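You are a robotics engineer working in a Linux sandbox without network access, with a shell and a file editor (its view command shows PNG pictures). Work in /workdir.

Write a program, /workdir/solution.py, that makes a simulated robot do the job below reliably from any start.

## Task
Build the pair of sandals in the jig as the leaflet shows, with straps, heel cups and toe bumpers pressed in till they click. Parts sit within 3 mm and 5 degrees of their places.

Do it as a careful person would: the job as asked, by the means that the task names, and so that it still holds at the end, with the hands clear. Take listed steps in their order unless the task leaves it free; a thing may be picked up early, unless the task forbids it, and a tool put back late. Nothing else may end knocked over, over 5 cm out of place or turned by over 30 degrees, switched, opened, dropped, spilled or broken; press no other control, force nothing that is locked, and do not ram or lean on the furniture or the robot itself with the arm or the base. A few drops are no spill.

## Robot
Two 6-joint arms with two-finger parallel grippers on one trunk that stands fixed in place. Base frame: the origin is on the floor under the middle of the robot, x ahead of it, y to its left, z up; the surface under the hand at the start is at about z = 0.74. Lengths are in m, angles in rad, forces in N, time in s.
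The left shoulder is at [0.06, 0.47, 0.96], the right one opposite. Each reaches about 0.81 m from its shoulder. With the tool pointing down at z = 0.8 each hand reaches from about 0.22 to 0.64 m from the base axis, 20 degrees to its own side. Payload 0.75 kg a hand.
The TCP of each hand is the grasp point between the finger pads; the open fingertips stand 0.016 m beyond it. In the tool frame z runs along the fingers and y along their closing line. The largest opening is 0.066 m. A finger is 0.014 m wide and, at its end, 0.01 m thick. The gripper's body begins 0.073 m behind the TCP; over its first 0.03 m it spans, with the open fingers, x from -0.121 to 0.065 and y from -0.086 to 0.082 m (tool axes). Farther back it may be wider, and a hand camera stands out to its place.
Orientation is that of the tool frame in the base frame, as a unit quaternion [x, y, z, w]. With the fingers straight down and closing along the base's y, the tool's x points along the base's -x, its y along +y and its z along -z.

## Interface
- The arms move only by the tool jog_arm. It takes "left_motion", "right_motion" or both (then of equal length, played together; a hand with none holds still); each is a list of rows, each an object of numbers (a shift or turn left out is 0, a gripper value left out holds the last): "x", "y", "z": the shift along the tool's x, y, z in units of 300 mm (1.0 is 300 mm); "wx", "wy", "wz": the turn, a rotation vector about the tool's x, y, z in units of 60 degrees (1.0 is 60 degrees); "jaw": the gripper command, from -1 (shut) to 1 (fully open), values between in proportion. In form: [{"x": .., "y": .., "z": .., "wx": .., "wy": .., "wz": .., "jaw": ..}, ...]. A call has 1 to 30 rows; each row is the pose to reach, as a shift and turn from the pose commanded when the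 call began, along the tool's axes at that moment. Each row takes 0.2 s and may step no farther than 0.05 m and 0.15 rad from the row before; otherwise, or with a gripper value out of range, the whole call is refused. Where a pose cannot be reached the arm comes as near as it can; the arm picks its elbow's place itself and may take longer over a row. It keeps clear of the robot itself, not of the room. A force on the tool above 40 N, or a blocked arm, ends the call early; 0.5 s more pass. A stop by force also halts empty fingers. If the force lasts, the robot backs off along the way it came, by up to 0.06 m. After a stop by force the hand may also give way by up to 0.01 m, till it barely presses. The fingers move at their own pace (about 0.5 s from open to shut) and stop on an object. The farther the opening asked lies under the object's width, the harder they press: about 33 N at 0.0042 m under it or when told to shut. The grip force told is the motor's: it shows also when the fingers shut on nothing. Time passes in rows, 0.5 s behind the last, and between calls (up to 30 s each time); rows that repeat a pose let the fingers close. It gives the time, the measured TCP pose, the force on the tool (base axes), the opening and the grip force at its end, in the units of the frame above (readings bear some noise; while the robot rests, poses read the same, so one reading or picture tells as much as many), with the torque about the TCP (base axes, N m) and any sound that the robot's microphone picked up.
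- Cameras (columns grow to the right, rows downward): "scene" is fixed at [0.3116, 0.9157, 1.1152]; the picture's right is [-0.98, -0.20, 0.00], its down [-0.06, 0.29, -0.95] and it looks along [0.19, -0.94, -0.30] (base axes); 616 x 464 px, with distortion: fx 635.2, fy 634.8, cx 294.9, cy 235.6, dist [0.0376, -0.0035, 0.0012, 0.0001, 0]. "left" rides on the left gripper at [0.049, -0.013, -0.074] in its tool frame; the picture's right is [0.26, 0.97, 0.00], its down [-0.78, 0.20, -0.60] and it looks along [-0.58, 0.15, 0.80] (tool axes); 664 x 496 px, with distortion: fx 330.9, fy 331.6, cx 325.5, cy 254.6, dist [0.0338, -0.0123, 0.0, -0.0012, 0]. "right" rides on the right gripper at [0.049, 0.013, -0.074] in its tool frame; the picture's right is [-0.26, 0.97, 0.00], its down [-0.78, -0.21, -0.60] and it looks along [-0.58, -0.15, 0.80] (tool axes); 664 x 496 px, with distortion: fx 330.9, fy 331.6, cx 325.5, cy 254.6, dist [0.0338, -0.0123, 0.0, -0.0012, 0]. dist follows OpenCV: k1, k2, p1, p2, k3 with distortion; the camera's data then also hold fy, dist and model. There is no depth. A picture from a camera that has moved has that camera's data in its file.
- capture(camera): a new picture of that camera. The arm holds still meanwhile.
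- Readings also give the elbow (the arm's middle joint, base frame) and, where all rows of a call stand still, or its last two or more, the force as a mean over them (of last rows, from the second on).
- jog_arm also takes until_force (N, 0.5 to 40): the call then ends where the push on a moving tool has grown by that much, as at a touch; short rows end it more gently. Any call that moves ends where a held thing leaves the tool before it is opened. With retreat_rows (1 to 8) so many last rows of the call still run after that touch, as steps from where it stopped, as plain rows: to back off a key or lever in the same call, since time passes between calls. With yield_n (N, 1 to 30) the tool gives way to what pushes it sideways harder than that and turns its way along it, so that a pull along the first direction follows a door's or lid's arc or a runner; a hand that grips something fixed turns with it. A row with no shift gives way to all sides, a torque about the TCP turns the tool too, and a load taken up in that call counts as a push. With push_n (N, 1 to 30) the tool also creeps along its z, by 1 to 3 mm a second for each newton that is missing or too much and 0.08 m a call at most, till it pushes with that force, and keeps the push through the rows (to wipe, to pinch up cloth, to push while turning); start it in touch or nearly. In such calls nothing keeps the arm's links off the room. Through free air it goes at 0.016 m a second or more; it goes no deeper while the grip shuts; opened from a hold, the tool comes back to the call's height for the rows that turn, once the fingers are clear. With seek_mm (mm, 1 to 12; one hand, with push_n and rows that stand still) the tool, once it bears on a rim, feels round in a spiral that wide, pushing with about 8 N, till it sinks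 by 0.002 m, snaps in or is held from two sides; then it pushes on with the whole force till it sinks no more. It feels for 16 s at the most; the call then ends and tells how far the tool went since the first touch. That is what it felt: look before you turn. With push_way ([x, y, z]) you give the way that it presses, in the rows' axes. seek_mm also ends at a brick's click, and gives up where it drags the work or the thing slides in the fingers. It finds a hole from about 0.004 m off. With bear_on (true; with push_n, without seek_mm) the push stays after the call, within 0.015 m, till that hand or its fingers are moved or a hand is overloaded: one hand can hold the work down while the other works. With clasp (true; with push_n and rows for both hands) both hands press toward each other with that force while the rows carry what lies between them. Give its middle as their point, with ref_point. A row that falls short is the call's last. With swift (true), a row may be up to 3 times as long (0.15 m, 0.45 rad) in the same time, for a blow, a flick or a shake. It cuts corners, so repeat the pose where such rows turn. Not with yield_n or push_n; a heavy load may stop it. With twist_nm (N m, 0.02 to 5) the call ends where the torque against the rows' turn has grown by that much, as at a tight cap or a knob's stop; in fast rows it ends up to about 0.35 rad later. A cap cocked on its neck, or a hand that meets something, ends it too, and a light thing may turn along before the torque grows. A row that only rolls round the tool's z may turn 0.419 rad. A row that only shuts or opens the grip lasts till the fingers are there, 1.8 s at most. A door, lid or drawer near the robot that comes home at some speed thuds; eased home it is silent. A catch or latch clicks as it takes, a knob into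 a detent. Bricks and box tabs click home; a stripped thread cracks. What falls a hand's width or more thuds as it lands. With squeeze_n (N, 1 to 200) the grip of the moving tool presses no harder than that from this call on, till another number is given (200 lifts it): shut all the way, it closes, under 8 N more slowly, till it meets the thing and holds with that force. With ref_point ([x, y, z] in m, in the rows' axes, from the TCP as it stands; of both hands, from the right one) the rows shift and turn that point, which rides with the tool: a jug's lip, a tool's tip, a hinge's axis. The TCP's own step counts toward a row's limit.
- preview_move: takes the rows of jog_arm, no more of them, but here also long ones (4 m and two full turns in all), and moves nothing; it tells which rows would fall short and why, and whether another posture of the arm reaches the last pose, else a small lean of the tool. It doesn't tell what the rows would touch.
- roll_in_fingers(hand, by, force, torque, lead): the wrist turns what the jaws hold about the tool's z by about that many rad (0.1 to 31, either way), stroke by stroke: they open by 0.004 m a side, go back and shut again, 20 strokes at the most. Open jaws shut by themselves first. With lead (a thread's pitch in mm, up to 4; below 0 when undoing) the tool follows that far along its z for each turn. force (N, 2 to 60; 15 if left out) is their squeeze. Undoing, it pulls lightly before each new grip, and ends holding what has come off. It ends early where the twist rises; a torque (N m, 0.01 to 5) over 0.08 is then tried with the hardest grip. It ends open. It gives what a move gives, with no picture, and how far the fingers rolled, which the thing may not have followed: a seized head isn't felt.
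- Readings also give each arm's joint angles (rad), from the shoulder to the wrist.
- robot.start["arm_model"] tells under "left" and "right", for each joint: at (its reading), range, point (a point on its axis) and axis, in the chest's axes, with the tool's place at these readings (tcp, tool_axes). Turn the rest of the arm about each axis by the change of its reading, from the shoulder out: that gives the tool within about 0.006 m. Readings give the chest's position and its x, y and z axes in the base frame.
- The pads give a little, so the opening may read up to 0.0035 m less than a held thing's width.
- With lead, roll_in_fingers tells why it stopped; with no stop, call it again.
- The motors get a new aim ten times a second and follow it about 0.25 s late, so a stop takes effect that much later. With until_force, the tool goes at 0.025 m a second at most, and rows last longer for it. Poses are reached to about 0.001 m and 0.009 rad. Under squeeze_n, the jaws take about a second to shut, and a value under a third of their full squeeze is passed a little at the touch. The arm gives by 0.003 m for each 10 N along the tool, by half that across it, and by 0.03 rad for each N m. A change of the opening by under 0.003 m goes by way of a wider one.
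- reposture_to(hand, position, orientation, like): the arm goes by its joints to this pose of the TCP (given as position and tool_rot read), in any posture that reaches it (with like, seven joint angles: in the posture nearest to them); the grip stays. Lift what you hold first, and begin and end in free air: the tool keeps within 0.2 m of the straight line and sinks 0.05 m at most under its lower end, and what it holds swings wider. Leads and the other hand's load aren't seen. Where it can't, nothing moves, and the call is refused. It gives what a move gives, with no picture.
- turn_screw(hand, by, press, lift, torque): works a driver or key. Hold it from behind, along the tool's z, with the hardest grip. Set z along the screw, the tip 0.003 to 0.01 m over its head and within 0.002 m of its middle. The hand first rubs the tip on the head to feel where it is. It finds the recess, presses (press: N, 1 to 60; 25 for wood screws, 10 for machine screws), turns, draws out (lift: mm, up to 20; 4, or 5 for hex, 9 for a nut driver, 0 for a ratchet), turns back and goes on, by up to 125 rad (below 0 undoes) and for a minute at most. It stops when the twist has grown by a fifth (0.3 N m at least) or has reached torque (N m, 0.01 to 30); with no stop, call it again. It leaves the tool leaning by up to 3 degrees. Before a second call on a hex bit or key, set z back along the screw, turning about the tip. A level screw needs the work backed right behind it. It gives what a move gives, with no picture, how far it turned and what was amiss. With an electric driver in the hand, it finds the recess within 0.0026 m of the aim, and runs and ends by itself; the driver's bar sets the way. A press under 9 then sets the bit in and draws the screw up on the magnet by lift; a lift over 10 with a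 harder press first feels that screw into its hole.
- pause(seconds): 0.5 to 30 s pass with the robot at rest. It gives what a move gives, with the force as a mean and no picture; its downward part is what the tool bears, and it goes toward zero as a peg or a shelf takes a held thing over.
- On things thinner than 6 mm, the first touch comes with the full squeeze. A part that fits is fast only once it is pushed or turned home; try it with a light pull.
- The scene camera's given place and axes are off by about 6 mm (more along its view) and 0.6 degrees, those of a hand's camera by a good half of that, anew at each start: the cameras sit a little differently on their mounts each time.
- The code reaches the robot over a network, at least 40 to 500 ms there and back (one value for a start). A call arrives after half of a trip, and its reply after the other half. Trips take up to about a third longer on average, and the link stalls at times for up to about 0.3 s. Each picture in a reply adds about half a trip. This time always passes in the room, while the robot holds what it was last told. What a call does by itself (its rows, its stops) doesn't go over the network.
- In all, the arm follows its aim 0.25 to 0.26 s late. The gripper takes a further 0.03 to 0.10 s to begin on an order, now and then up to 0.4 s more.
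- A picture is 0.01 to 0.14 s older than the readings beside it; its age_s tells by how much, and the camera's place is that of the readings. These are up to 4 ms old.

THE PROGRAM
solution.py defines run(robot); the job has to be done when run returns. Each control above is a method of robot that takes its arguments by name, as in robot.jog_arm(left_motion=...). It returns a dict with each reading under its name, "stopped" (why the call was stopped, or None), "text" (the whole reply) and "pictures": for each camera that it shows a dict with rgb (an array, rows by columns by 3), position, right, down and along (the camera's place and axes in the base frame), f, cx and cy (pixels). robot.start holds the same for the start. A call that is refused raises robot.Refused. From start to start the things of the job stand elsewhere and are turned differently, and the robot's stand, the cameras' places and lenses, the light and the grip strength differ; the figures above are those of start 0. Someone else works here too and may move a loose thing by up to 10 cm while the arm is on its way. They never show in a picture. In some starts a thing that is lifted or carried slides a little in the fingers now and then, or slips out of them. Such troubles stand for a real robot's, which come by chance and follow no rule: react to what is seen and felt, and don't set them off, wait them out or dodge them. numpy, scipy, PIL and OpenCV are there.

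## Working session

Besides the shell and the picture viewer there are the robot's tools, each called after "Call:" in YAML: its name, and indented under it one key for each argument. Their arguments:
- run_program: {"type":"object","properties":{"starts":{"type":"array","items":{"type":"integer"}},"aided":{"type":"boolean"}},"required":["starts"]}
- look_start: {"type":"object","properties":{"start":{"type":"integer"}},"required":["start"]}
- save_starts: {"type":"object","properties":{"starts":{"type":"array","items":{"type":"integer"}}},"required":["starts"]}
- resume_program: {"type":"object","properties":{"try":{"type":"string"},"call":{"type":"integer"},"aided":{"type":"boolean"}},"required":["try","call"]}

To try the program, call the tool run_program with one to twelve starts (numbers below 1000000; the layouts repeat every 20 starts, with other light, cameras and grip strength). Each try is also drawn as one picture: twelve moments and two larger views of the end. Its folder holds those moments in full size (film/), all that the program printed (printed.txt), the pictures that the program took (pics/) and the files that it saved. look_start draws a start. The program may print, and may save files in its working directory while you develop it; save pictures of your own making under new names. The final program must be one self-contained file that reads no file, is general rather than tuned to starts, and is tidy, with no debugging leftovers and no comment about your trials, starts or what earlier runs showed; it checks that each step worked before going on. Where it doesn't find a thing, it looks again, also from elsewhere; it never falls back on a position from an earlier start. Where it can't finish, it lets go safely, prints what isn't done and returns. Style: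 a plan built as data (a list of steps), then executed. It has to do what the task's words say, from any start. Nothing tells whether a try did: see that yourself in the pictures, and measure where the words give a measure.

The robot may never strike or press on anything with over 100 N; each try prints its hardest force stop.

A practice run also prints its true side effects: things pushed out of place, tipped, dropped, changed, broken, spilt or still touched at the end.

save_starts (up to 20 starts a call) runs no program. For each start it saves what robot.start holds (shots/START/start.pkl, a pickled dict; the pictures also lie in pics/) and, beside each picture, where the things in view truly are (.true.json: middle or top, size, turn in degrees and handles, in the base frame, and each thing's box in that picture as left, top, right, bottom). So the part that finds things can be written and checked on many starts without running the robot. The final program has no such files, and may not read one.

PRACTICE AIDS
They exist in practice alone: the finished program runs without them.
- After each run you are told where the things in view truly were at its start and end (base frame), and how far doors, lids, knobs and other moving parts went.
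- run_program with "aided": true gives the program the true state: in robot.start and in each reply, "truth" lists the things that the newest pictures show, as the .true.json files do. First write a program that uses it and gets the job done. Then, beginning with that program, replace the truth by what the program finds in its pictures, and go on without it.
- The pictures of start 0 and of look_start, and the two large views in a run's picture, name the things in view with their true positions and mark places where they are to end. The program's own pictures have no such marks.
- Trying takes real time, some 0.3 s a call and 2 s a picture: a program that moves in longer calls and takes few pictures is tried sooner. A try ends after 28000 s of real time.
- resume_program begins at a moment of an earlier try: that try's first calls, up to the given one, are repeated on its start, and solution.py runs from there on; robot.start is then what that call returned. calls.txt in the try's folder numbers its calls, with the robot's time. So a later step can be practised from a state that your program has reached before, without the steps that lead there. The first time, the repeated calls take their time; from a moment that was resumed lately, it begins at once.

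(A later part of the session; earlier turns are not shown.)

```bash
cd /workdir && cat src/f_world.py
```

```text
# ---------------------------------------------------------------- what is known of the bench

Fit = namedtuple("Fit", "view information pull quality count extra merit", defaults=[None, None])


def spread(shift, turn):
    """A covariance from standard deviations in mm and degrees."""
    return np.diag(np.r_[np.array(shift) * MM, np.array(turn) * DEG] ** 2)


def lever(arm):
    """Takes a nudge about one point to the same nudge about a point that lies at arm from it."""
    out = np.eye(6)
    out[:3, 3:] = -np.cross(np.eye(3), arm)
    return out


NOTHING = np.zeros((6, 6))
FIT_ERROR = spread([0.12, 0.12, 0.25], [0.12, 0.12, 0.08])
FOUND = spread([8, 8, 0.05], [0.02, 0.02, 8])
LOOSE = spread([1, 1, 0], [0, 0, 1])
RELEASED = spread([2, 2, 3], [2, 2, 2])
HELD = spread([0.15, 0.05, 0.15], [0.15, 0.4, 0.15])
SLID = spread([3.5, 0.4, 3.5], [1.5, 8, 1.5])
SEATED = spread([0.3, 0.3, 0.1], [0.1, 0.1, 0.4])
FALLEN = spread([8, 8, 1], [3, 3, 8])
CROOKED = spread([4, 4, 5], [9, 9, 6])
GOOD = 0.45


def coarse_search(picture, contour, view, covariance, random):
    """The likeliest placing of a contour among those that the covariance allows, by the colours alone."""
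    contour = Contour(*(column[::len(contour.pixel) // 110 + 1] for column in contour))
    arms = contour.point @ view[:3, :3].T
    weight = np.linalg.inv(covariance)
    mean, scatter = np.zeros(6), covariance * 1.7
    for _ in range(7):
        deltas = np.vstack([mean, random.multivariate_normal(mean, scatter, 240, method="eigh")])
        turns = Rotation.from_rotvec(deltas[:, 3:]).as_matrix()
        pixels = picture.project(arms @ turns.transpose(0, 2, 1) + (view[:3, 3] + deltas[:, :3])[:, None])
        width = np.sqrt(np.mean(np.sum((pixels - pixels[0]) * contour.across, 2) ** 2))
        blur = next(b for b in (2, 4, 8, 14) if width < 3 * b or b == 14)
        scores = picture.agreement(contour, pixels, blur) / len(arms) - 0.002 * np.sum(deltas @ weight * deltas, 1)
        best = deltas[np.argsort(-scores)[:20]]
        mean, scatter = best[:10].mean(0), np.cov(best.T) * 1.2 + scatter * 0.1
        if width < 2.5:
            break
    return nudged(view, mean)


def edge_slopes(picture, contour, view):
    """How far each contour point moves along its normal (px) for a nudge of the view."""
    arms = contour.point @ view[:3, :3].T
    along = np.einsum("ni,nij->nj", contour.across, picture.slopes(arms + view[:3, 3]))
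    return np.c_[along, np.cross(arms, along)]


def fit_edges(picture, outline, expected, covariance, view):
    """Draws a view onto the picture's edges. outline(view) gives the contour."""
    weight = np.linalg.inv(covariance)
    for reach in (7, 4, 3):
        contour = outline(view)
        if len(contour.pixel) < 10:
            return None
        offsets, clarity = picture.find_edges(contour, reach)
        slopes, start, step = edge_slopes(picture, contour, view), difference(view, expected), np.zeros(6)
        for scale in (reach / 2, reach / 3, reach / 4):
            misses = offsets - slopes @ step
            weights = clarity / (contour.doubt ** 2 + 0.3) / (1 + (misses / np.hypot(scale, contour.doubt / 2)) ** 2) ** 2
            information = slopes.T @ (slopes * weights[:, None]) / 3
            pull = slopes.T @ (weights * offsets) / 3 + information @ start
            step = np.linalg.solve(information + weight, pull) - start
        view = nudged(expected, start + step)
    hits = np.minimum(2 * clarity, 1) * np.exp(-0.5 * (offsets - slopes @ step) ** 2 / (0.6 + contour.doubt ** 2))
    return Fit(view, information, pull, float(hits.mean()), float(hits.sum()))


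def calibrate_mount(hand, picture):
    """Places the hand's camera by the edges of the open fingers. Tells whether they were seen."""
    def outline(view):
        points, ways = [], []
        for side in (1, -1):
            front, back, outer, inner = finger_points(hand.gap, side)[:4]
            for a, b, shares in ((outer, front, (0.5, 0.97, 14)), (front, back, (0.25, 0.75, 5)),
                                 (back, inner, (0.04, 0.6, 14))):
                points.append(a + np.linspace(*shares)[:, None] * (b - a))
                ways.append(np.tile((a - b) * side * 0.01, (shares[2], 1)))
        points = np.vstack(points)
        pixels = picture.project(apply(view, points))
        across = unit(picture.project(apply(view, points + np.vstack(ways))) - pixels)[:, ::-1] * [1, -1]
        count = len(points)
        return Contour(points, pixels, across, np.full(count, "black", object), np.zeros(count, bool), np.full(count, 0.3))

    expected, covariance = inverse(MOUNTS[hand.name]), spread([3, 3, 4], [0.25] * 3)
    picture.unmask()
    start = coarse_search(picture, outline(expected), expected, covariance, np.random.default_rng(0))
    fit = fit_edges(picture, outline, expected, covariance, start)
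    if fit is None or fit.quality < 0.6:
        return False
    hand.mount = inverse(fit.view)
    return True


class World:
    """A Kalman filter over the arms' trims and the poses of all things, fed by the hands' pictures."""

    def __init__(self, robot):
        self.link = Link(robot)
        self.hands = {1: Hand(self.link, "left"), -1: Hand(self.link, "right")}
        self.jig, self.rack = Body("jig", 0, jig_prisms()), Body("rack", 0, rack_prisms())
        self.parts = {(kind, side): Body(kind, side, part_prisms(kind, side)) for kind in COLOURS for side in (1, -1)}
        self.bodies = [self.jig, self.rack, *self.parts.values()]
        size = 0
        for thing in (*self.hands.values(), *self.bodies):
            length = len(TRIM_DOUBT) if isinstance(thing, Hand) else 6
            thing.slot, size = slice(size, size + length), size + length
        self.covariance = np.zeros((size, size))
        for hand in self.hands.values():
            self.covariance[hand.slot, hand.slot] = np.diag(TRIM_DOUBT ** 2)
        self.random = np.random.default_rng(0)

    @property
    def midline(self):
        """The y that parts the left hand's half of the bench from the right hand's."""
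        return 0.0 if self.jig.pose is None else self.jig.pose[1, 3]

    def place(self, thing):
        """The pose of a body or of a hand's tool in the base frame."""
        if thing is None:
            return np.eye(4)
        return thing.tool if isinstance(thing, Hand) else self.place(thing.parent) @ thing.pose

    def put(self, body, parent, relative, covariance):
        body.parent, body.pose = parent, relative
        self.covariance[body.slot], self.covariance[:, body.slot] = 0, 0
        self.loosen(body, covariance)

    def hand_over(self, body, parent, covariance):
        self.put(body, parent, inverse(self.place(parent)) @ self.place(body), covariance)

    def lose(self, body):
        if body.pose is not None:
            body.last_place = self.place(body)
        for child in self.known():
            if child.parent is body:
                self.hand_over(child, body.parent, SEATED * 9)
        self.put(body, None, None, NOTHING)

    def level(self, body, height):
        """Takes it as known that a body lies flat at a height in its parent."""
        up = body.pose[:3, 2]
        miss = np.r_[0, 0, body.pose[2, 3] - height, np.cross(UP, up)]
        information = np.linalg.pinv(spread([0, 0, 0.1], [0.05, 0.05, 0]))
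        self.update(np.eye(len(self.covariance))[body.slot], information, -information @ miss)

    def loosen(self, body, covariance):
        self.covariance[body.slot, body.slot] += covariance

    def known(self):
        return [body for body in self.bodies if body.pose is not None]

    def slopes(self, hand, body):
        """How the body's pose in the camera's frame changes with the state."""
        out = np.zeros((6, len(self.covariance)))
        origin, thing = self.place(body)[:3, 3], body
        while isinstance(thing, Body):
            out[:, thing.slot] = lever(origin - self.place(thing)[:3, 3]) @ turned(self.place(thing.parent)[:3, :3])
            thing = thing.parent
        for arm, sign in ((thing, 1), (hand, -1)):
            if arm is not None:
                tool, slopes = arm.true_pose(arm.angles)
                out[:, arm.slot] += sign * lever(origin - tool[:3, 3]) @ slopes
        return turned(hand.camera[:3, :3].T) @ out

    def update(self, slopes, information, pull):
        shared = self.covariance @ slopes.T
        gain = shared @ np.linalg.inv(np.eye(len(pull)) + information @ slopes @ shared)
        change = gain @ pull
        self.covariance -= gain @ information @ shared.T
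        self.covariance = (self.covariance + self.covariance.T) / 2
        for hand in self.hands.values():
            hand.trim += change[hand.slot]
        for body in self.known():
            body.pose = nudged(body.pose, change[body.slot])

    def fit(self, picture, hand, body, extras):
        """Fits a body, if it is in view. Each extra covariance of its pose is drawn on only for a clearly better fit."""
        back = inverse(hand.camera)
        views = {other: back @ self.place(other) for other in self.known()}
        expected, slopes = views[body], self.slopes(hand, body)

        def outline(view):
            moved = view @ inverse(expected)
            along = [body] + [other for other in views if body.parent is None or other.parent is body]
            return picture.contour(body, list(views), {**views, **{other: moved @ views[other] for other in along}})

        contour = outline(expected)
        if len(contour.pixel) < 14:
            return None
        moves, fits = edge_slopes(picture, contour, expected), []
        for level, added in enumerate([NOTHING, *extras]):
            if level > 1 and any(fit.quality > 0.7 for fit in fits):
                break
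            covariance = slopes @ self.covariance @ slopes.T + slopes[:, body.slot] @ added @ slopes[:, body.slot].T + FIT_ERROR
            scatter = np.sqrt(np.percentile(np.sum(moves @ covariance * moves, 1), 90))
            starts = [fit.view for fit in fits[-1:]] or [expected] * int(scatter < 5)
            if scatter > 2.5:
                starts.append(coarse_search(picture, contour, expected, covariance, self.random))
            for start in starts:
                fit = fit_edges(picture, outline, expected, covariance, start)
                if fit:
                    fits.append(fit._replace(extra=added, merit=fit.quality - 0.1 * level))
        return max(fits, key=lambda fit: fit.merit, default=None)

    def accept(self, hand, body, fit):
        damping = np.linalg.inv(np.eye(6) + fit.information @ FIT_ERROR)
        self.loosen(body, fit.extra)
        self.update(self.slopes(hand, body), damping @ fit.information, damping @ fit.pull)

    def track(self, picture, hand, body, extras=()):
        """Feeds the filter with a body's place in a picture. Tells whether it was seen."""
        fit = self.fit(picture, hand, body, extras)
        body.quality = fit.quality if fit else 0
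        if fit and fit.quality > GOOD - 0.1 * (body.kind == "shank") and fit.count > 12:
            self.accept(hand, body, fit)
            picture.seen.add(body)
        return body in picture.seen

    def snap(self, hand):
        shot = self.link.call("capture", camera=hand.name)["pictures"][hand.name]
        if hand.gains is None:
            hand.gains = white_balance(shot["rgb"])
        picture = Picture(shot, hand.gains)
        picture.mask_fingers(hand.mount, hand.gap)
        moved = 1 if hand.looked_from is None else norm(difference(hand.tool, hand.looked_from) * [1, 1, 1, 0.2, 0.2, 0.2])
        kept, hand.looked_from = 0.75 * np.exp(-moved / 0.1), hand.tool
        rows = np.arange(len(self.covariance))[hand.slot][WANDER]
        hand.trim[WANDER] *= kept
        self.covariance[rows] *= kept
        self.covariance[:, rows] *= kept
        self.covariance[rows, rows] += (1 - kept ** 2) * TRIM_DOUBT[WANDER] ** 2
        return picture

    def look(self, hand, subject=None, extras=(), distance=0.2):
        """Takes a picture and fits the things near the tool; the subject may be off by extra covariances."""
        picture = self.snap(hand)
        for body in self.known():
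            tip = apply(inverse(self.place(body)), hand.tool[:3, 3])
            if body.parent is None and body.side:
                self.loosen(body, LOOSE)
            if norm(np.clip(tip, *body.box) - tip) < distance and body is not subject and not isinstance(body.parent, Hand):
                self.track(picture, hand, body)
        if subject is not None:
            self.track(picture, hand, subject, extras)
        if hand.load is not None:
            self.loosen(hand.load, HELD)
            self.track(picture, hand, hand.load, [SLID, CROOKED])
        return picture

    def candidates(self, picture, hand, body, area, face, ground):
        """Poses in an area at which the body, resting on a face, matches the colours best."""
        cell, eye = body.cell, hand.camera[:3, 3]
        solid = body.solid @ face.T
        height = 0.6 * np.ptp(solid[:, 2])
        solid = solid - [*(face @ body.middle)[:2], solid[:, 2].min() + height]
        xs, ys = np.meshgrid(np.arange(*area[:2], cell), np.arange(*area[2:], cell))
        points = np.dstack([xs, ys, ground(np.dstack([xs, ys])) + height])
        seen = apply(inverse(hand.camera), points)
        pixels, like = picture.project(seen), picture.likeness(body.prisms[0].colour)
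        usual = min(np.median(like[picture.clear > 0]), 0.7)
        like = sample((like - usual) / (1 - usual) * picture.clear, pixels) * (seen[..., 2] > 0.03)
        twin = self.parts.get((body.kind, -body.side))
        if twin is not None and twin.pose is not None:
            back = inverse(self.place(twin))
            like[twin.hides(apply(back, eye), apply(back, 2 * points.reshape(-1, 3) - eye)).reshape(xs.shape)] = 0
        sight = points.reshape(-1, 3)[np.argmax(cv2.GaussianBlur(like, (0, 0), body.radius / cell / 2))] - eye
        half, found = int(1.5 * body.radius / cell) + 5, []
        for turn in np.arange(-40, 41, 10) if body is self.jig else np.arange(0, 360, 12):
            spots = solid @ rz(turn * DEG).T
            cells = np.rint((spots - spots[:, 2:] * sight / sight[2])[:, :2] / cell).astype(int) + half
            inside = np.zeros((2 * half + 1,) * 2, np.float32)
            inside[tuple(np.clip(cells, 0, 2 * half).T[::-1])] = 1
            ring = cv2.dilate(inside, np.ones((7, 7))) - inside
            scores = cv2.filter2D(like, -1, inside / inside.sum() - 0.8 * ring / ring.sum(), borderType=cv2.BORDER_CONSTANT)
            for _ in range(2):
                at = np.unravel_index(np.argmax(scores), scores.shape)
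                found.append((scores[at], *(points[at] - UP * height), turn * DEG))
                scores[np.hypot(xs - xs[at], ys - ys[at]) < 0.03] = 0
        chosen = []
        for score, *spot, turn in sorted(found, reverse=True):
            new = all(norm(spot - other) > 0.015 or np.cos(turn - angle) < 0.8 for other, angle in chosen)
            if new and score > max(0.15, 0.7 * max(found)[0]):
                chosen.append((np.array(spot), turn))
        return [body.resting(spot, rz(turn) @ face) for spot, turn in chosen[:5]]

    def search(self, picture, hand, body, area, hints=()):
        """Seeks a thing in an area (x from, x to, y from, y to). With hints at its pose, it may have fallen anyhow."""
        self.put(body, None, None, NOTHING)
        ground, doubt = Relief(self).ground, FALLEN if hints else FOUND * (25 if body is self.jig else 1)
        twin, trials = self.parts.get((body.kind, -body.side)), []
        faces = [UPRIGHT] + TOPPLED.get(body.kind, []) * bool(hints)
        guesses = [guess for face in faces for guess in self.candidates(picture, hand, body, area, face, ground)]
        for guess in [*guesses, *hints]:
            self.put(body, None, guess, doubt)
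            fit = self.fit(picture, hand, body, [CROOKED] * bool(hints))
            if fit is None or fit.quality < GOOD or fit.count < (100 if body.radius > 0.05 else 14):
                continue
            if body.kind == "shank" and not picture.shows_lone_black(apply(fit.view, body.points)):
                continue
            middle = apply(hand.camera @ fit.view, body.middle)
            if twin is None or twin.pose is None or norm(apply(self.place(twin), twin.middle) - middle) > 0.012:
                trials.append((fit.count * fit.merit ** 2, fit, guess))
        if not trials:
            self.put(body, None, None, NOTHING)
            return False
        _, fit, guess = max(trials, key=lambda trial: trial[0])
        self.put(body, None, guess, doubt)
        self.accept(hand, body, fit)
        body.quality = fit.quality
        picture.seen.add(body)
        return True
```

```bash
cd /workdir && cat src/g_plan.py
```

```text
# ---------------------------------------------------------------- choosing a grasp

Hold = namedtuple("Hold", "contact width heading cost roll", defaults=[0])
Site = namedtuple("Site", "base pose entry cost")
Move = namedtuple("Move", "hand hold symmetry tool site")
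FINGER_PLAY, PINCH = 0.018, 8
DETOUR_COST, SPARE_COST, TURN_ROUND_COST, DIRECT_LIMIT, COST_LIMIT = 120, 150, 200, 160, 900
LEANS = [(tilt, shallow) for tilt in range(-170, 190, 2) for shallow in (0, 3)]
PAD = np.array([3.0, 0, 12]) * MM
GRIPPER_BLOCKS = [((-0.03, 0.035), 0.088, (-0.073, -0.103)), ((0.04, 0.065), 0.028, (-0.073, -0.095)),
                  ((-0.121, -0.05), 0.04, (-0.085, -0.13))]
WING_PINCHES = [(5.5, 18.6, 28.5, 44, 40), (5.5, 18.6, 28.5, 47, 45), (4.4, 17.8, 30, 44, 80), (2.2, 16.2, 32.5, 45, 130)]
HOLDS = {"outsole": [Hold((-26, 0, 7.5), 54, 0, 0)],
         "footbed": [Hold((-26, 0, 7.5), 54, 0, 0)],
         "shank": [Hold((0, 0, 12), 10, 0, 0), Hold((0, 0, 12), 48, 90, 25), Hold((0, 0, 12), 48, -90, 25)],
         "heel cushion": [Hold((0, 0, 14), 22, 0, 0)],
         "ball cushion": [Hold((0, 0, 14), 22, 0, 0), Hold((0, 0, 14), 32, 90, 25), Hold((0, 0, 14), 32, -90, 25)],
         "heel cup": [Hold((7.5, 0, 22), 46, skew, 3 * abs(skew)) for skew in (0, 6, -6)] + [Hold((7.5, 0, 22), 46, 180, 10)]
         + [Hold((x, side * y, z), PINCH, side * heading, cost) for side in (1, -1) for x, y, z, heading, cost in WING_PINCHES],
         "toe bumper": [Hold((-5.5, 0, 10), 44, skew, 3 * abs(skew)) for skew in (0, 6, -6, 12, -12)]
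         + [Hold((-5.5, 0, 10), 44, 180, 10)],
         "instep strap": [Hold((0, 0, 14), 48, 0, 0)],
         "middle strap": [Hold((0, 0, 10), 60, 0, 0)],
         "toe strap": [Hold((0, 0, 9), 60, 0, 0)]}


def spare_holds(kind):
    """More holds on a pegged part, for where the usual ones find no room or are out of reach."""
    holds = []
    if kind in ARCHES:
        line = curve(both_halves(ARCHES[kind], 0))
        for (y, z), (dy, dz) in zip(line[30:151:30], np.gradient(line, axis=0)[30:151:30]):
            holds += [Hold((0, y, z), PINCH, 0, SPARE_COST, np.arctan2(-dy, dz) / DEG + flip) for flip in (0, 180)]
    elif kind in WALLS:
        line, height = curve(both_halves(WALLS[kind][0], 1)), WALLS[kind][2]
        for (x, y), (dx, dy) in zip(line[20::65], np.gradient(line, axis=0)[20::65]):
            holds += [Hold((x, y, z), PINCH, np.arctan2(dy, dx) / DEG + flip, SPARE_COST)
                      for flip in (0, 180) for z in [height - 3] + [height / 2] * int(abs(y) > 14)]
        holds += [Hold((x, y, (height - PEG) / 2), height + PEG, 0, SPARE_COST, roll) for x, y in pegs_of(kind) for roll in (90, -90)]
    return holds


def symmetries(part):
    """The turns that leave a part looking the same."""
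    step = 15 if part.kind == "heel cushion" else 180 if part.kind in INSERTS or part.kind in ARCHES else 360
    flips = [np.eye(4)] + [pose(UP * part.box[1, 2], rx(np.pi))] * (part.kind in INSERTS)
    return np.array([flip @ pose(axes=rz(turn * DEG)) for flip in flips for turn in range(0, 360, step)])


def nearest_alike(part, place, reference):
    """Of the poses in which a part looks as it does at a place, the most upright and nearest to a reference."""
    return max(place @ symmetries(part), key=lambda alike: 4 * alike[2, 2] + np.sum(alike[:3, :3] * reference[:3, :3]))


def opening_for(hold):
    return min(OPEN, hold.width * MM + FINGER_PLAY)


def hand_points(opening):
    """Points on the fingers and on the front of the gripper's body, in the tool frame."""
    grid = np.meshgrid(np.linspace(0, 0.065, 17), np.linspace(0, 1, 6), np.linspace(0, 1, 4), (1, -1))
    back, across, out, side = (values.ravel() for values in grid)
    fingers = np.c_[-0.003 - 0.36 * back + across * (0.012 + 0.55 * back),
                    side * (opening / 2 + out * (0.005 + 0.42 * back)), 0.016 - back]
    blocks = [np.stack(np.meshgrid(np.linspace(*xs, 6), np.arange(-y, y + MM, 0.008), zs), -1).reshape(-1, 3)
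              for xs, y, zs in GRIPPER_BLOCKS]
    return np.vstack([fingers, *blocks])


class Relief:
    """A map of how high the known things stand over the bench."""
    CORNER, SIZE = np.array([0.15, -0.75]), (1400, 750)

    def __init__(self, world, but=()):
        patches = []
        for body in world.known():
            if body not in but and not isinstance(body.parent, Hand):
                for rims in body.rims:
                    rims = apply(world.place(body), rims)
                    cells = np.int32(np.rint((rims[..., :2] - self.CORNER) / MM))
                    level = abs(cells[0] - cells[1]).max() < 3
                    patches.append((rims[..., 2].max(), cells[1] if level else cv2.convexHull(np.vstack(cells))))
        leaflet = np.zeros(self.SIZE[1])
        if world.rack.pose is not None:
            foot = max([world.rack.pose[0, 3] + 0.055] + [apply(world.place(body), body.points)[:, 0].max() for body in but])
            leaflet = 1.4 * np.maximum(self.CORNER[0] + np.arange(self.SIZE[1]) * MM - foot, 0)
        self.maps = {0: np.tile(np.float32(TABLE + leaflet), (self.SIZE[0], 1))}
        for top, outline in sorted(patches, key=lambda patch: patch[0]):
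            cv2.fillPoly(self.maps[0], [outline], top)

    def read(self, heights, points):
        cells = np.clip(np.rint((points[..., :2] - self.CORNER) / MM).astype(int), 0, np.array(self.SIZE[::-1]) - 1)
        return heights[cells[..., 1], cells[..., 0]]

    def under(self, points, margin=0):
        """The greatest height within a margin (mm) of each point; with a margin below 0, the least."""
        if margin not in self.maps:
            self.maps[margin] = (cv2.dilate if margin > 0 else cv2.erode)(self.maps[0], np.ones((2 * abs(margin) + 1,) * 2))
        return self.read(self.maps[margin], points)

    def ground(self, points):
        """The heights of the broad surfaces, on which a thing may lie."""
        return self.read(cv2.morphologyEx(self.maps[0], cv2.MORPH_OPEN, np.ones((25, 25))), points)

    def room(self, points, margin=0):
        """The least height of a set of points, or of each of many sets, over the things."""
        return np.min(points[..., 2] - self.under(points, margin), -1)

    def crowding(self, points):
        """A cost that grows as the points come near to things."""
        nearness = sum(cost * (self.room(points, margin) < 0) for margin, cost in ((0, 300), (2, 30), (4, 5)))
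        return nearness + COST_LIMIT * (self.room(points, -3) < -0.003)


def tool_costs(hand, relief, tools, opening, reserve):
    """How awkward each of many tool poses is: leaning, turned, at the edge of the arm's range or near to things."""
    tilt, roll = np.arctan2(-tools[:, 2, 0], -tools[:, 2, 2]) / DEG, np.arcsin(np.clip(tools[:, 2, 1], -1, 1)) / DEG
    heading = np.arctan2(-tools[:, 0, 1], tools[:, 1, 1])
    costs = 0.5 * abs(tilt - 10) + 15 * (tilt < 5) + 1.5 * abs(roll) + 12 * (1 - np.cos(heading + 0.3 * hand.side))
    costs[(abs(tilt) > 68) | (abs(roll) > 40)] = np.inf
    fair = np.flatnonzero(np.isfinite(costs))
    if len(fair):
        costs[fair] += 3000 * hand.strain(tools[fair], reserve) + 400 * hand.strain(tools[fair], 0.035)
    costs[costs > COST_LIMIT / 2] = np.inf
    fair, points = np.flatnonzero(np.isfinite(costs)), hand_points(opening)
    for first in range(0, len(fair), 100):
        chosen = fair[first:first + 100]
        costs[chosen] += relief.crowding(points @ tools[chosen, :3, :3].transpose(0, 2, 1) + tools[chosen, None, :3, 3])
    return costs


def rest_sites(world, relief, part):
    """Where a part may be put down on its way: in its slot of the rack, or any way round on a free spot of the bench."""
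    faces = [(face, 40) for face in TOPPLED.get(part.kind, [])]
    if part.kind not in ARCHES:
        faces.append((UPRIGHT, 100 if part.kind in WALLS else 0))
    sites = [Site(world.rack, rack_place(part.kind, part.side), PEG, 0)] if part.kind in SOCKETS else []
    spots = sorted(itertools.product(np.arange(0.3, 0.57, 0.02), np.arange(0, 0.45, 0.02)),
                   key=lambda spot: np.hypot(spot[0] - 0.44, spot[1] - 0.24))
    margin = 15 if part.radius > 0.05 else 40
    for side, (face, cost), turn in itertools.product((1, -1), faces, range(0, 360, 30)):
        places = (part.resting([x, world.midline + side * y, TABLE], rz(turn * DEG) @ face) for x, y in spots)
        free = (place for place in places if relief.room(apply(place, part.points[::4]), margin) > -0.002)
        sites += [Site(None, place, 0, cost) for place in itertools.islice(free, 1)]
    return sites


def grasps(part, hold):
    """The tool's poses in the part's frame for each lean of a hold, and their costs where the part is in the way."""
    frame = pose(np.array(hold.contact) * MM, rz(hold.heading * DEG) @ rx(hold.roll * DEG))
    tools = np.array([frame @ pose(axes=attitude(0, tilt * DEG)) @ pose(-PAD - UP * shallow * MM) for tilt, shallow in LEANS])
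    costs = np.array([hold.cost + 15.0 * shallow for _, shallow in LEANS])
    if hold.width == PINCH:
        for opening, cost in ((opening_for(hold), 60), (hold.width * MM, 6)):
            points = hand_points(opening)
            costs += [cost * part.holds(apply(tool, points[(points[:, 2] > -0.035) & (points[:, 0] < 0.011)])).sum() for tool in tools]
    return tools, costs


def best_move(world, relief, part, holds, sites, setbacks):
    """The first move of the easiest way to the first of the sites, with stops at the others. Gives its cost too."""
    turns, tools = symmetries(part), {hold: grasps(part, hold) for hold in holds}
    ways = list(itertools.product(world.hands.values(), holds))
    own = np.hstack([tools[hold][1] + 25 * (hand.side != part.side) + 30 * setbacks[part, hand, hold] for hand, hold in ways])

    def costs_at(place, reserve):
        """For each turn of the part and each grasp, what it costs to have the hand there."""
        return np.hstack([tool_costs(hand, relief, (place @ turns[:, None] @ tools[hold][0]).reshape(-1, 4, 4),
                                     opening_for(hold), reserve).reshape(len(turns), -1) for hand, hold in ways])

    def costs_of(site):
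        return costs_at(shifted(world.place(site.base) @ site.pose, UP * 0.002), 0.06 if site.entry == PEG else 0.03)

    start, exact = costs_at(world.place(part), 0.012), np.array([costs_of(site) for site in sites])
    ends = np.minimum(exact, exact.min(1, keepdims=True) + TURN_ROUND_COST * (part.kind != "heel cushion"))
    onward = np.r_[0, np.full(len(sites) - 1, np.inf)]
    for _ in range(2):
        onward = np.min(ends + own + np.min(ends.T + onward, 2).T, (1, 2)) + [DETOUR_COST + site.cost for site in sites]
        onward[0] = 0
    totals = start + own + ends + onward[:, None, None]
    best = site, turn, grasp = np.unravel_index(np.argmin(totals), totals.shape)
    if max(start[turn, grasp], ends[best], totals[best] / 2) > COST_LIMIT:
        return np.inf, None
    hand, hold = ways[grasp // len(LEANS)]
    before, after = turns[turn], turns[turn if ends[best] == exact[best] else np.argmin(exact[site, :, grasp])]
    world.note("plan", str(part), hand.name, np.round(np.r_[hold.contact, hold.width, hold.heading, hold.roll]), LEANS[grasp % len(LEANS)], "cost", round(totals[best]), "start", round(start[turn, grasp]), "end", round(ends[best]), "site", site, len(sites), "FLIP" * int(ends[best] != exact[best] and part.kind != "heel cushion"))
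    return totals[best], Move(hand, hold, before @ inverse(after), after @ tools[hold][0][grasp % len(LEANS)], sites[site])


def plan_move(world, part, goal, setbacks):
    """Plans to take a part straight to a goal or, where that is hard, by regrasping it on the way."""
    relief = Relief(world, [part])
    cost, move = best_move(world, relief, part, HOLDS[part.kind], [goal], setbacks)
    if cost > DIRECT_LIMIT:
        sites = [goal] + rest_sites(world, relief, part)
        cost, move = best_move(world, relief, part, HOLDS[part.kind] + spare_holds(part.kind), sites, setbacks)
    if move is None:
        raise Trouble(f"no hand can take the {part} where it lies")
    return move


def aim(hand, spot, point, heading, tilt, reserve):
    """The tool pose that has a point of the tool on a spot, as near to a heading and a tilt (degrees) as the arm allows."""
    options = np.array(list(itertools.product(range(-90, 91, 5), range(-10, 62, 2))))
    tools = np.array([pose(spot, attitude(*option * DEG)) for option in options]) @ pose(-point)
    return tools[np.argmin(3000 * hand.strain(tools, reserve) + abs(options - [heading, tilt]) @ [0.6, 0.5])]
```

```bash
cd /workdir && cat src/h_job.py
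```

```text
# ---------------------------------------------------------------- the job

Step = namedtuple("Step", "action arguments")
PLAN = [Step("calibrate", [1]), Step("calibrate", [-1]), Step("find_jig", []),
        Step("survey", [1]), Step("survey", [-1]),
        Step("fit", ["outsole", 1]), Step("fit", ["outsole", -1]),
        Step("fit", ["shank", -1]), Step("fit", ["shank", 1]),
        Step("fit", ["heel cushion", 1]), Step("fit", ["ball cushion", 1]),
        Step("fit", ["heel cushion", -1]), Step("fit", ["ball cushion", -1]),
        Step("check", [INSERTS, 1]), Step("check", [INSERTS, -1]),
        Step("fit", ["footbed", -1]), Step("fit", ["footbed", 1]),
        Step("fit", ["heel cup", -1]), Step("fit", ["heel cup", 1]),
        Step("fit", ["toe bumper", -1]), Step("fit", ["toe bumper", 1]),
        Step("fit", ["toe strap", 1]), Step("fit", ["middle strap", 1]), Step("fit", ["instep strap", 1]),
        Step("fit", ["toe strap", -1]), Step("fit", ["middle strap", -1]), Step("fit", ["instep strap", -1]),
        Step("check", [SOCKETS, -1]), Step("check", [SOCKETS, 1])]
ATTEMPTS = 6

# How deep (mm) a part sinks into its place, and how high its worst corner may stand for it to count as in there.
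ENTRY = {"outsole": 7, "footbed": 13, **dict.fromkeys(INSERTS, 7), **dict.fromkeys(SOCKETS, PEG)}
PROUD = {"outsole": 2, "footbed": 2, **dict.fromkeys(INSERTS, 4), **dict.fromkeys(SOCKETS, PEG - 5)}
PRESS_ROUNDS = (9, 15, 9)
ASIDES = ((0, 0), (0, 0), (-0.9, 0), (0, 0.9), (0, -0.9), (0.9, 0))
LOOKOUTS = ((0.33, 0.17), (0.36, 0.36), (0.42, 0.36), (0.30, 0.30), (0.42, 0.22))
TIP = np.array([7.0, 0, 16]) * MM
CLEAR_OF_RACK = np.array([-0.045, 0, 0.025])


class Builder:
    def __init__(self, robot):
        self.world = World(robot)
        self.hands, self.parts, self.link = self.world.hands, self.world.parts, self.world.link
        self.part, self.setbacks = None, Counter()

    # ------------------------------------------------------------ moving about

    def travel(self, hand, target):
        """Goes up, over everything on the way, and down to the target or as near above it as is safe."""
        relief, points = Relief(self.world), hand_points(hand.opening)
        if hand.load is not None:
            points = np.vstack([points, apply(hand.load.pose, hand.load.points[::3])])
        way, roundabout = hand.way_to(target)
        rooms = [min(relief.room(apply(at, points), 15), apply(at, points)[:, 2].min() - TABLE - 0.018) for at in way]
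        height = max(at[2, 3] - room for at, room in zip(way, rooms)) + 0.012
        rise = [way[0]] * int(way[0][2, 3] < height - 0.004)
        for stop in rise + way[8:17:8] * int(roundabout) + [target]:
            hand.move(shifted(stop, UP * max(0, height - stop[2, 3])))

    def park(self, hand, height=0.92):
        hand.opening = OPEN
        self.travel(hand, pose([0.38, self.world.midline + hand.side * 0.3, height], attitude(0, 10 * DEG)))

    def make_way_for(self, hand):
        other = self.hands[-hand.side]
        if other.side * (other.tool[1, 3] - self.world.midline) < 0.25 or other.tool[2, 3] < 0.88:
            self.park(other)

    def peer(self, spot, distance, heading=0, tilt=10):
        """Brings the nearer hand's camera before a spot, and returns that hand."""
        hand = self.hands[1 if spot[1] > self.world.midline else -1]
        self.make_way_for(hand)
        hand.opening = OPEN
        self.travel(hand, aim(hand, spot, UP * distance, heading, tilt, 0.02))
        return hand

    # ------------------------------------------------------------ looking round

    def lookouts(self, hand):
        """Takes the hand to one place after another from which it overlooks its half of the bench."""
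        for x, y in LOOKOUTS:
            target = pose([x, self.world.midline + hand.side * y, 1.0], attitude(0, 0))
            if hand.looked_from is None:
                with suppress(Trouble):
                    hand.start_from(target)
            if norm(difference(hand.command, target)) > 0.001:
                hand.move(target)
            yield

    def calibrate(self, side):
        hand = self.hands[side]
        if not any(calibrate_mount(hand, self.world.snap(hand)) for _ in self.lookouts(hand)):
            raise Trouble(f"the {hand.name} camera does not show the fingers")

    def find_jig(self):
        """Finds the jig, and behind it the rack with its parts."""
        world = self.world
        for hand in self.hands.values():
            for _ in self.lookouts(hand):
                picture = world.snap(hand)
                if world.search(picture, hand, world.jig, (0.24, 0.66, -0.4, 0.3)):
                    world.put(world.rack, None, world.jig.pose @ pose([0.18, 0, 0]), spread([15, 15, 0.05], [0.02, 0.02, 2]))
                    for kind, side in itertools.product(SOCKETS, (1, -1)):
                        world.put(self.parts[kind, side], world.rack, rack_place(kind, side), SEATED)
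                    if world.track(picture, hand, world.rack):
                        return
                world.lose(world.rack)
                for part in self.parts.values():
                    world.put(part, None, None, NOTHING)
        raise Trouble("the jig and the rack are not to be seen")

    def survey(self, side):
        """Finds the loose parts of one sandal. Any that stay unseen are sought when their turn comes."""
        world, hand = self.world, self.hands[side]
        loose = [self.parts[kind, side] for kind in COLOURS if kind not in SOCKETS]
        area = (0.26, 0.62, *sorted(self.world.midline + side * np.array([0.11, 0.57])))
        for number, _ in enumerate(self.lookouts(hand)):
            picture = world.look(hand, distance=0.6)
            missing = [part for part in loose if part.pose is None and not world.search(picture, hand, part, area)]
            if number and not missing:
                break
        for part in loose:
            if part.pose is not None:
                part.pose = nearest_alike(part, part.pose, world.jig.pose)
        world.note("survey", hand.name, number, [(p.kind, round(p.quality, 2)) for p in loose if p.pose is not None])

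    def locate(self, part):
        """Seeks a part that has strayed: round its last place first, then all over the bench."""
        world, seat_site = self.world, self.seat_site(part)
        hints = [self.place_of(seat_site)] + ([] if part.last_place is None else [part.last_place])
        before, last = hints[-1], apply(hints[-1], part.middle)[:2]
        if part.kind in SOCKETS:
            hints.append(world.place(world.rack) @ rack_place(part.kind, part.side))
        spots = [last + step for step in ((0, 0), (-0.07, 0.07), (-0.07, -0.07), (0.06, 0))]
        grid = itertools.product((0.33, 0.55), self.world.midline + np.linspace(-0.48, 0.48, 7))
        for x, y in spots + sorted(grid, key=lambda spot: norm(spot - last)):
            hand = self.peer([x, y, TABLE], 0.17)
            picture = world.look(hand, distance=0.35)
            area = (max(x - 0.2, 0.2), min(x + 0.2, 0.74), y - 0.2, y + 0.2)
            if world.search(picture, hand, part, area, hints) and self.examine(part, hints):
                break
            world.put(part, None, None, NOTHING)
        else:
            raise Trouble(f"the {part} is nowhere to be seen")
        part.askew = True
        part.pose = nearest_alike(part, part.pose, before)
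        if self.is_in(part):
            world.hand_over(part, seat_site.base, SEATED * 4)
        elif part.kind not in SOCKETS and part.pose[2, 2] > np.cos(5 * DEG) and \
                np.ptp(np.r_[apply(part.pose, part.rims[-1][0])[:, 2], TABLE]) < 0.003:
            part.askew = False
            world.level(part, TABLE)
        world.note("located", str(part), part.askew, np.round(world.place(part)[:3, 3], 4), np.round(rotvec(world.place(part)[:3, :3]) / DEG))

    def examine(self, part, hints):
        """Looks at a part from close by and from several sides, until two views agree. Tells whether they did."""
        world, agreeing, failures = self.world, 0, 0
        for heading, tilt in ((-35, 24), (35, 24), (0, 0), (-60, 10), (60, 10)):
            place = world.place(part)
            x, y, z = apply(place, part.middle)
            hand = self.peer([x, y, z], 0.05 + 0.4 * part.radius, heading, tilt)
            picture = world.look(hand, part, [CROOKED])
            world.note("examine", str(part), round(part.quality, 2), np.round(difference(world.place(part), place) / UNITS, 1))
            if part.quality > 0.6:
                agreeing += 1
            elif world.search(picture, hand, part, (x - 0.07, x + 0.07, y - 0.07, y + 0.07), [world.place(part), *hints]):
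                agreeing = 1
            else:
                failures += 1
                world.put(part, None, place, FALLEN)
            if 2 in (agreeing, failures):
                break
        return agreeing == 2 and apply(world.place(part), part.points)[:, 2].min() > TABLE - 0.006

    # ------------------------------------------------------------ where a part is, against where it is to go

    def seat_site(self, part):
        base = self.parts["footbed" if part.kind in SOCKETS else "outsole", part.side]
        return Site(self.world.jig if part.kind == "outsole" else base, seat(part.kind, part.side), ENTRY[part.kind], 0)

    def place_of(self, site):
        return self.world.place(site.base) @ site.pose

    def offset(self, part, site):
        """The nudge from a site to the part, in the site's axes."""
        offset = inverse(self.place_of(site)) @ self.world.place(part)
        return difference(nearest_alike(part, offset, np.eye(4)), np.eye(4))

    def miss(self, part, site, aside=(0, 0)):
        """How far (mm) a part is off a site at its worst corner: sideways, and upward."""
        delta, (length, width) = self.offset(part, site), abs(part.box[:, :2]).max(0)
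        twist = abs(delta[5]) * max(length, width) * (part.kind != "heel cushion")
        self.world.last_miss = np.round(delta / UNITS, 1)  # note
        return norm(delta[:2] / MM - aside) + twist / MM, (delta[2] + abs(delta[3:5]) @ [width, length]) / MM

    def is_in(self, part):
        if part.pose is None or self.seat_site(part).base.pose is None or isinstance(part.parent, Hand):
            return False
        sideways, upward = self.miss(part, self.seat_site(part))
        return sideways < 4.5 and -7 < upward < PROUD[part.kind]

    # ------------------------------------------------------------ picking

    def sight(self, part, move):
        """Hovers over a part with open fingers. Tells whether it lies where the move takes it to lie."""
        world, hand = self.world, move.hand
        expected = world.place(part)
        tool = expected @ move.tool
        hover = shifted(tool, UP * (apply(expected, part.points)[:, 2].max() + 0.03 - tool[2, 3]))
        self.make_way_for(hand)
        hand.opening = opening_for(move.hold)
        self.travel(hand, hover)
        if norm(difference(hand.tool, hover)[:3]) > 0.008:
            hand.move(hover)
        picture = world.look(hand, part, [CROOKED if part.askew else FOUND if part.parent is None else SEATED * 9])
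        moved = difference(world.place(part), expected)
        world.note("seen", round(part.quality, 2), np.round(moved / UNITS, 1))
        if part not in picture.seen:
            world.lose(part)
            return False
        return norm(moved[:3]) < 0.012 and norm(moved[3:]) < 10 * DEG

    def reach(self, hand, target):
        """Lowers the open fingers round a part."""
        if norm(difference(hand.tool, target)[:2]) > 0.003:
            hand.move(shifted(target, UP * (hand.tool[2, 3] - target[2, 3] - 0.006)))
        heights = []
        for attempt in range(8):
            hand.approach(target)
            heights.append(hand.tool[2, 3] - target[2, 3])
            if attempt > 1 and min(heights[-3:]) > 0.003:
                break
            miss = np.abs(difference(hand.tool, target)[:3] @ target[:3, :3]) / MM
            self.world.note("reach", np.round(difference(hand.tool, target) / UNITS, 1))
            if miss[1] < 3 and norm(miss[::2]) < 1.8 + 0.4 * attempt:
                return
        raise Trouble(f"the {hand.name} hand did not get to the {self.part}")

    def square_up(self, part, move):
        """Shut fingers draw a loose part to their middle, and turn one with flat sides to their pads."""
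        tool = move.hand.tool
        held, nominal = inverse(tool) @ part.pose, inverse(move.tool)
        if part.kind in INSERTS:
            closing = held[:3, :3] @ move.tool[:3, 1]
            held = nudged(held, np.r_[0, 0, 0, np.cross(closing, [0, 1, 0])])
        part.pose = tool @ shifted(held, [0, -apply(held @ inverse(nominal), PAD)[1], 0])

    def draw(self, hand, height):
        """Pulls the held part straight up in short steps; an arm that falls behind would drag it aside and jam it."""
        start, part, pull, risen = hand.tool, hand.load, 1.5, 0
        for step in [2] + [5] * 9:
            before = risen
            hand.move(shifted(start, UP * (risen + step * MM)), SLOW, -pull)
            risen = hand.tool[2, 3] - start[2, 3]
            self.world.note("  draw", pull, np.round(difference(hand.tool, start)[:3] / MM, 1), hand.gap, self.link.robot.last[hand.name + "_contact_force"])
            if risen > height:
                return
            pull = min(pull + 1.5, 9) if risen - before < 2 * MM else pull
        hand.move(start, SLOW)
        self.let_go(hand, None)
        raise Trouble(f"the {part} is stuck")

    def pick(self, part, move):
        world, hand, width = self.world, move.hand, move.hold.width * MM
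        self.reach(hand, world.place(part) @ move.tool)
        hand.shut(FIRM if move.hold.width == PINCH else LIGHT if part.kind in SOCKETS else FULL)
        world.note("gap", hand.gap, width)
        if not max(width - 0.006, 0.002) < hand.gap < width + (0.012 if move.hold.width == PINCH else 0.004):
            raise Trouble(f"the fingers did not close on the {part}")
        if part.parent is None:
            self.square_up(part, move)
        world.loosen(part, RELEASED if part.askew else LOOSE * 4 if part.parent is None else SEATED)
        world.look(hand, part, [CROOKED] * part.askew)
        if part.kind in INSERTS and part.parent is None:
            self.square_up(part, move)
        world.hand_over(part, hand, HELD * (25 if part.askew else 4))
        hand.load, hand.load_width, start = part, width, hand.tool
        world.note("held", round(part.quality, 2), np.round(difference(inverse(part.pose), move.tool) / UNITS, 1))
        if part.kind in SOCKETS or part.askew:
            self.draw(hand, (ENTRY[part.kind] + 4) * MM)
        hand.squeeze = FULL
        if abs(start[0, 3] - world.rack.pose[0, 3]) < 0.02 and part.kind in SOCKETS:
            hand.move(shifted(hand.tool, CLEAR_OF_RACK))

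    # ------------------------------------------------------------ putting down

    def tool_for(self, part, site, height, aside=(0, 0)):
        place = self.place_of(site)
        return shifted(place, (place[:3, :2] @ aside + UP * height) * MM) @ inverse(part.pose)

    def line_up(self, hand, site, height, aside):
        """Hovers with the part over a site until the camera shows it true. Tells whether it came near enough."""
        part = hand.load
        for _ in range(4):
            for attempt in range(5):
                hand.approach(self.tool_for(part, site, height, aside))
                if self.miss(part, site, aside)[0] < 0.7 + 0.2 * attempt:
                    break
            self.world.look(hand)
            error = self.miss(part, site, aside)[0]
            self.world.note("hover", attempt, self.world.last_miss, round(part.quality, 2))
            if error < 1.2:
                break
        return error < 2.5

    def sink(self, hand, site, height, push, aside=(0, 0)):
        """Lowers the part to a height (mm) over a site, with a push (N). Gives the height that it came to."""
        hand.move(self.tool_for(hand.load, site, height, aside), SLOW, push)
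        self.world.note("sink", height, push, self.miss(hand.load, site) and self.world.last_miss, self.link.clicks)
        return self.miss(hand.load, site)[1]

    def enter(self, hand, site):
        """Gets the part started in its holes or its pocket, lifting it again wherever it meets a rim."""
        part, started = hand.load, site.entry - 2.7
        for aside in ASIDES:
            if self.line_up(hand, site, site.entry + (5 if part.radius > 0.05 else 4), aside):
                drag = 0
                for push in (1.5, 2, 2):
                    if self.sink(hand, site, site.entry - 4.5, push, np.add(aside, drag)) < started:
                        return
                    drag = np.clip(aside - self.offset(part, site)[:2] / MM, -1.5, 1.5)
                self.world.look(hand)
                if self.miss(part, site)[1] < started:
                    return
                self.world.note("blocked", self.world.last_miss)
        raise Trouble(f"the {part} does not go into the {site.base}")

    def put(self, hand, site):
        world, part = self.world, hand.load
        clicking = part.kind in SOCKETS and site.base not in (None, world.rack)
        self.travel(hand, self.tool_for(part, site, site.entry + 10))
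        if site.base is not None and site.base.side:
            world.loosen(site.base, spread([0.3, 0.3, 0], [0, 0, 0.15]))
        world.look(hand)
        if site.base is not None and site.base.side and site.base.quality < 0.25:
            world.lose(site.base)
            raise Trouble(f"the {site.base} is no longer in its place")
        if site.base is None:
            hand.approach(self.tool_for(part, site, 6))
            self.sink(hand, site, -1, 2)
        else:
            self.enter(hand, site)
            clicks = self.link.clicks
            for push in (5, 9) if clicking else (4, 8):
                if self.sink(hand, site, 0, push) < 1.2 and not clicking or self.link.clicks > clicks:
                    break
        self.let_go(hand, site.base, 3 * clicking)
        picture = world.look(hand, part, [CROOKED])
        world.note("placed", str(part), self.miss(part, site) and world.last_miss, round(part.quality, 2), self.link.clicks)
        if part not in picture.seen or not self.is_in(part):
            world.lose(part)

    def let_go(self, hand, base, push=0):
        world, part = self.world, hand.load
        top = apply(world.place(part), part.points)[:, 2].max()
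        world.hand_over(part, base, RELEASED)
        hand.load, part.askew = None, True
        hand.release(hand.load_width + FINGER_PLAY, max(top + 0.028 - hand.tool[2, 3], 0.02), push)

    # ------------------------------------------------------------ pressing home

    def press(self, part, enough):
        """Presses on a pegged part with the shut fingertips until it clicks, or is down and has borne enough (N)."""
        world, hand = self.world, self.hands[part.side]
        spot = np.array([WALLS[part.kind][0][-1][0] * MM if part.kind in WALLS else 0, 0, part.box[1, 2]])
        home = apply(self.place_of(self.seat_site(part)), spot)
        axes = aim(hand, home, TIP, 0, 10, 0.06)[:3, :3]

        def tool(place, height):
            return pose(apply(place, spot) + UP * height, axes) @ pose(-TIP)

        self.make_way_for(hand)
        hand.opening = 0
        self.travel(hand, tool(world.place(part), 0.02))
        world.look(hand)
        for attempt in range(6):
            hand.approach(tool(world.place(part), 0.007))
            miss = difference(hand.tool, tool(world.place(part), 0))
            world.note("press", str(part), round(part.quality, 2), np.round(miss[:3] / MM, 1))
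            if norm(miss[:2]) < (1.3 + 0.2 * attempt) * MM:
                break
        clicks, down = self.link.clicks, tool(self.place_of(self.seat_site(part)), 0)
        for push in (5, 9, 15, 22):
            hand.move(down, SLOW, push)
            world.note("  pushed", push, np.round(difference(hand.tool, down)[:3] / MM, 1), self.link.clicks)
            if self.link.clicks > clicks or push >= enough and hand.tool[2, 3] < down[2, 3] + 0.002:
                break
        hand.release(0, 0.025)

    def click_in(self, part):
        """Presses this part, then the others, until as many clicks have been heard as parts are fitted."""
        world, link = self.world, self.link
        fitted = [other for other in self.parts.values() if other.kind in SOCKETS and self.is_in(other)]
        fitted.sort(key=lambda other: norm(difference(world.place(other), world.place(part))[:3]))
        for enough, other in itertools.product(PRESS_ROUNDS, fitted):
            for _ in range(3):
                if link.clicks >= len(fitted):
                    link.clicks = len(fitted)
                    return True
                pops = link.pops
                self.press(other, enough)
                if link.pops == pops:
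                    break
        world.lose(part)
        self.locate(part)
        home = self.is_in(part) and self.miss(part, self.seat_site(part))[1] < 3
        link.clicks = len(fitted) - (not home)
        return home

    # ------------------------------------------------------------ the steps

    def fit(self, kind, side):
        """Brings a part to its place from wherever it is, until it is seen, and where it clicks heard, to be in."""
        world = self.world
        part = self.parts[kind, side]
        site = self.seat_site(part)
        if site.base.pose is None:
            self.fit(site.base.kind, side)
        self.part = part
        for _ in range(8):
            if part.pose is None:
                self.locate(part)
            if self.is_in(part) and (kind not in SOCKETS or self.click_in(part)):
                if kind in SOCKETS:
                    world.put(part, site.base, shifted(site.pose, UP * MM), SEATED)
                else:
                    world.level(part, site.pose[2, 3])
                self.part, part.askew = None, False
                return
            move = plan_move(world, part, site, self.setbacks)
            part.pose = part.pose @ move.symmetry
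            if self.sight(part, move):
                self.setbacks[part, move.hand, move.hold] += 1
                self.pick(part, move)
                self.put(move.hand, move.site)
                self.setbacks[part, move.hand, move.hold] -= 1
        raise Trouble(f"the {part} will not go into its place")

    def check(self, kinds, side):
        """Looks over a layer of one sandal, and fits anew what is not in its place."""
        world = self.world
        hand = self.peer(apply(world.jig.pose @ seat("outsole", side), UP * 0.02), 0.09)
        seen = world.look(hand).seen
        for kind in kinds:
            part = self.parts[kind, side]
            if part not in seen and part.pose is not None:
                hand = self.peer(apply(world.place(part), part.middle), 0.06)
                seen |= world.look(hand, part, [RELEASED]).seen
            world.note("check", str(part), part in seen, round(part.quality, 2))
            if part not in seen:
                world.lose(part)
            self.fit(kind, side)

    def set_aside(self, hand):
        """Puts the held part down at the handiest free site or, failing that, straight below."""
        world, part = self.world, hand.load
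        relief = Relief(world)
        sites = rest_sites(world, relief, part)
        with suppress(Trouble):
            if sites:
                tools = np.array([self.tool_for(part, site, 2) for site in sites])
                costs = tool_costs(hand, relief, tools, hand.load_width + FINGER_PLAY, 0.03) + [site.cost for site in sites]
                if costs.min() < COST_LIMIT:
                    self.put(hand, sites[np.argmin(costs)])
        if hand.holding:
            with suppress(Trouble):
                hand.move(shifted(hand.tool, -UP * max(relief.room(apply(world.place(part), part.points)), 0)), SLOW, 1.5)

    def recover(self):
        """Frees the hands after a trouble. The part that was being worked on is then to be sought anew."""
        for hand in self.hands.values():
            if hand.holding:
                self.set_aside(hand)
        if self.part is not None:
            self.world.lose(self.part)
        for hand in self.hands.values():
            hand.load, hand.squeeze = None, FULL
            if hand.tool[2, 3] < 0.88 or 0.002 < hand.gap and hand.opening == 0:
                with suppress(Trouble):
                    hand.release(hand.gap + FINGER_PLAY if hand.gap > 0.002 else 0, 0.04)

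    def do(self, step):
        """Carries out a step, starting it anew after each trouble. Tells whether it worked."""
        for _ in range(ATTEMPTS):
            try:
                getattr(self, step.action)(*step.arguments)
                return True
            except (Trouble, ValueError, cv2.error) as trouble:
                print(f"Trouble: {trouble}.")
                self.recover()
        return False


def run(robot):
    builder = Builder(robot)
    finished = all(builder.do(step) for step in PLAN)
    for hand in builder.hands.values():
        with suppress(Trouble):
            builder.park(hand, 1.02)
    if finished:
        print("Both sandals are built.")
    else:
        missing = [str(part) for part in builder.parts.values() if not builder.is_in(part)]
        print("Not done:", ", ".join(missing) or "the last check of the sandals")
```

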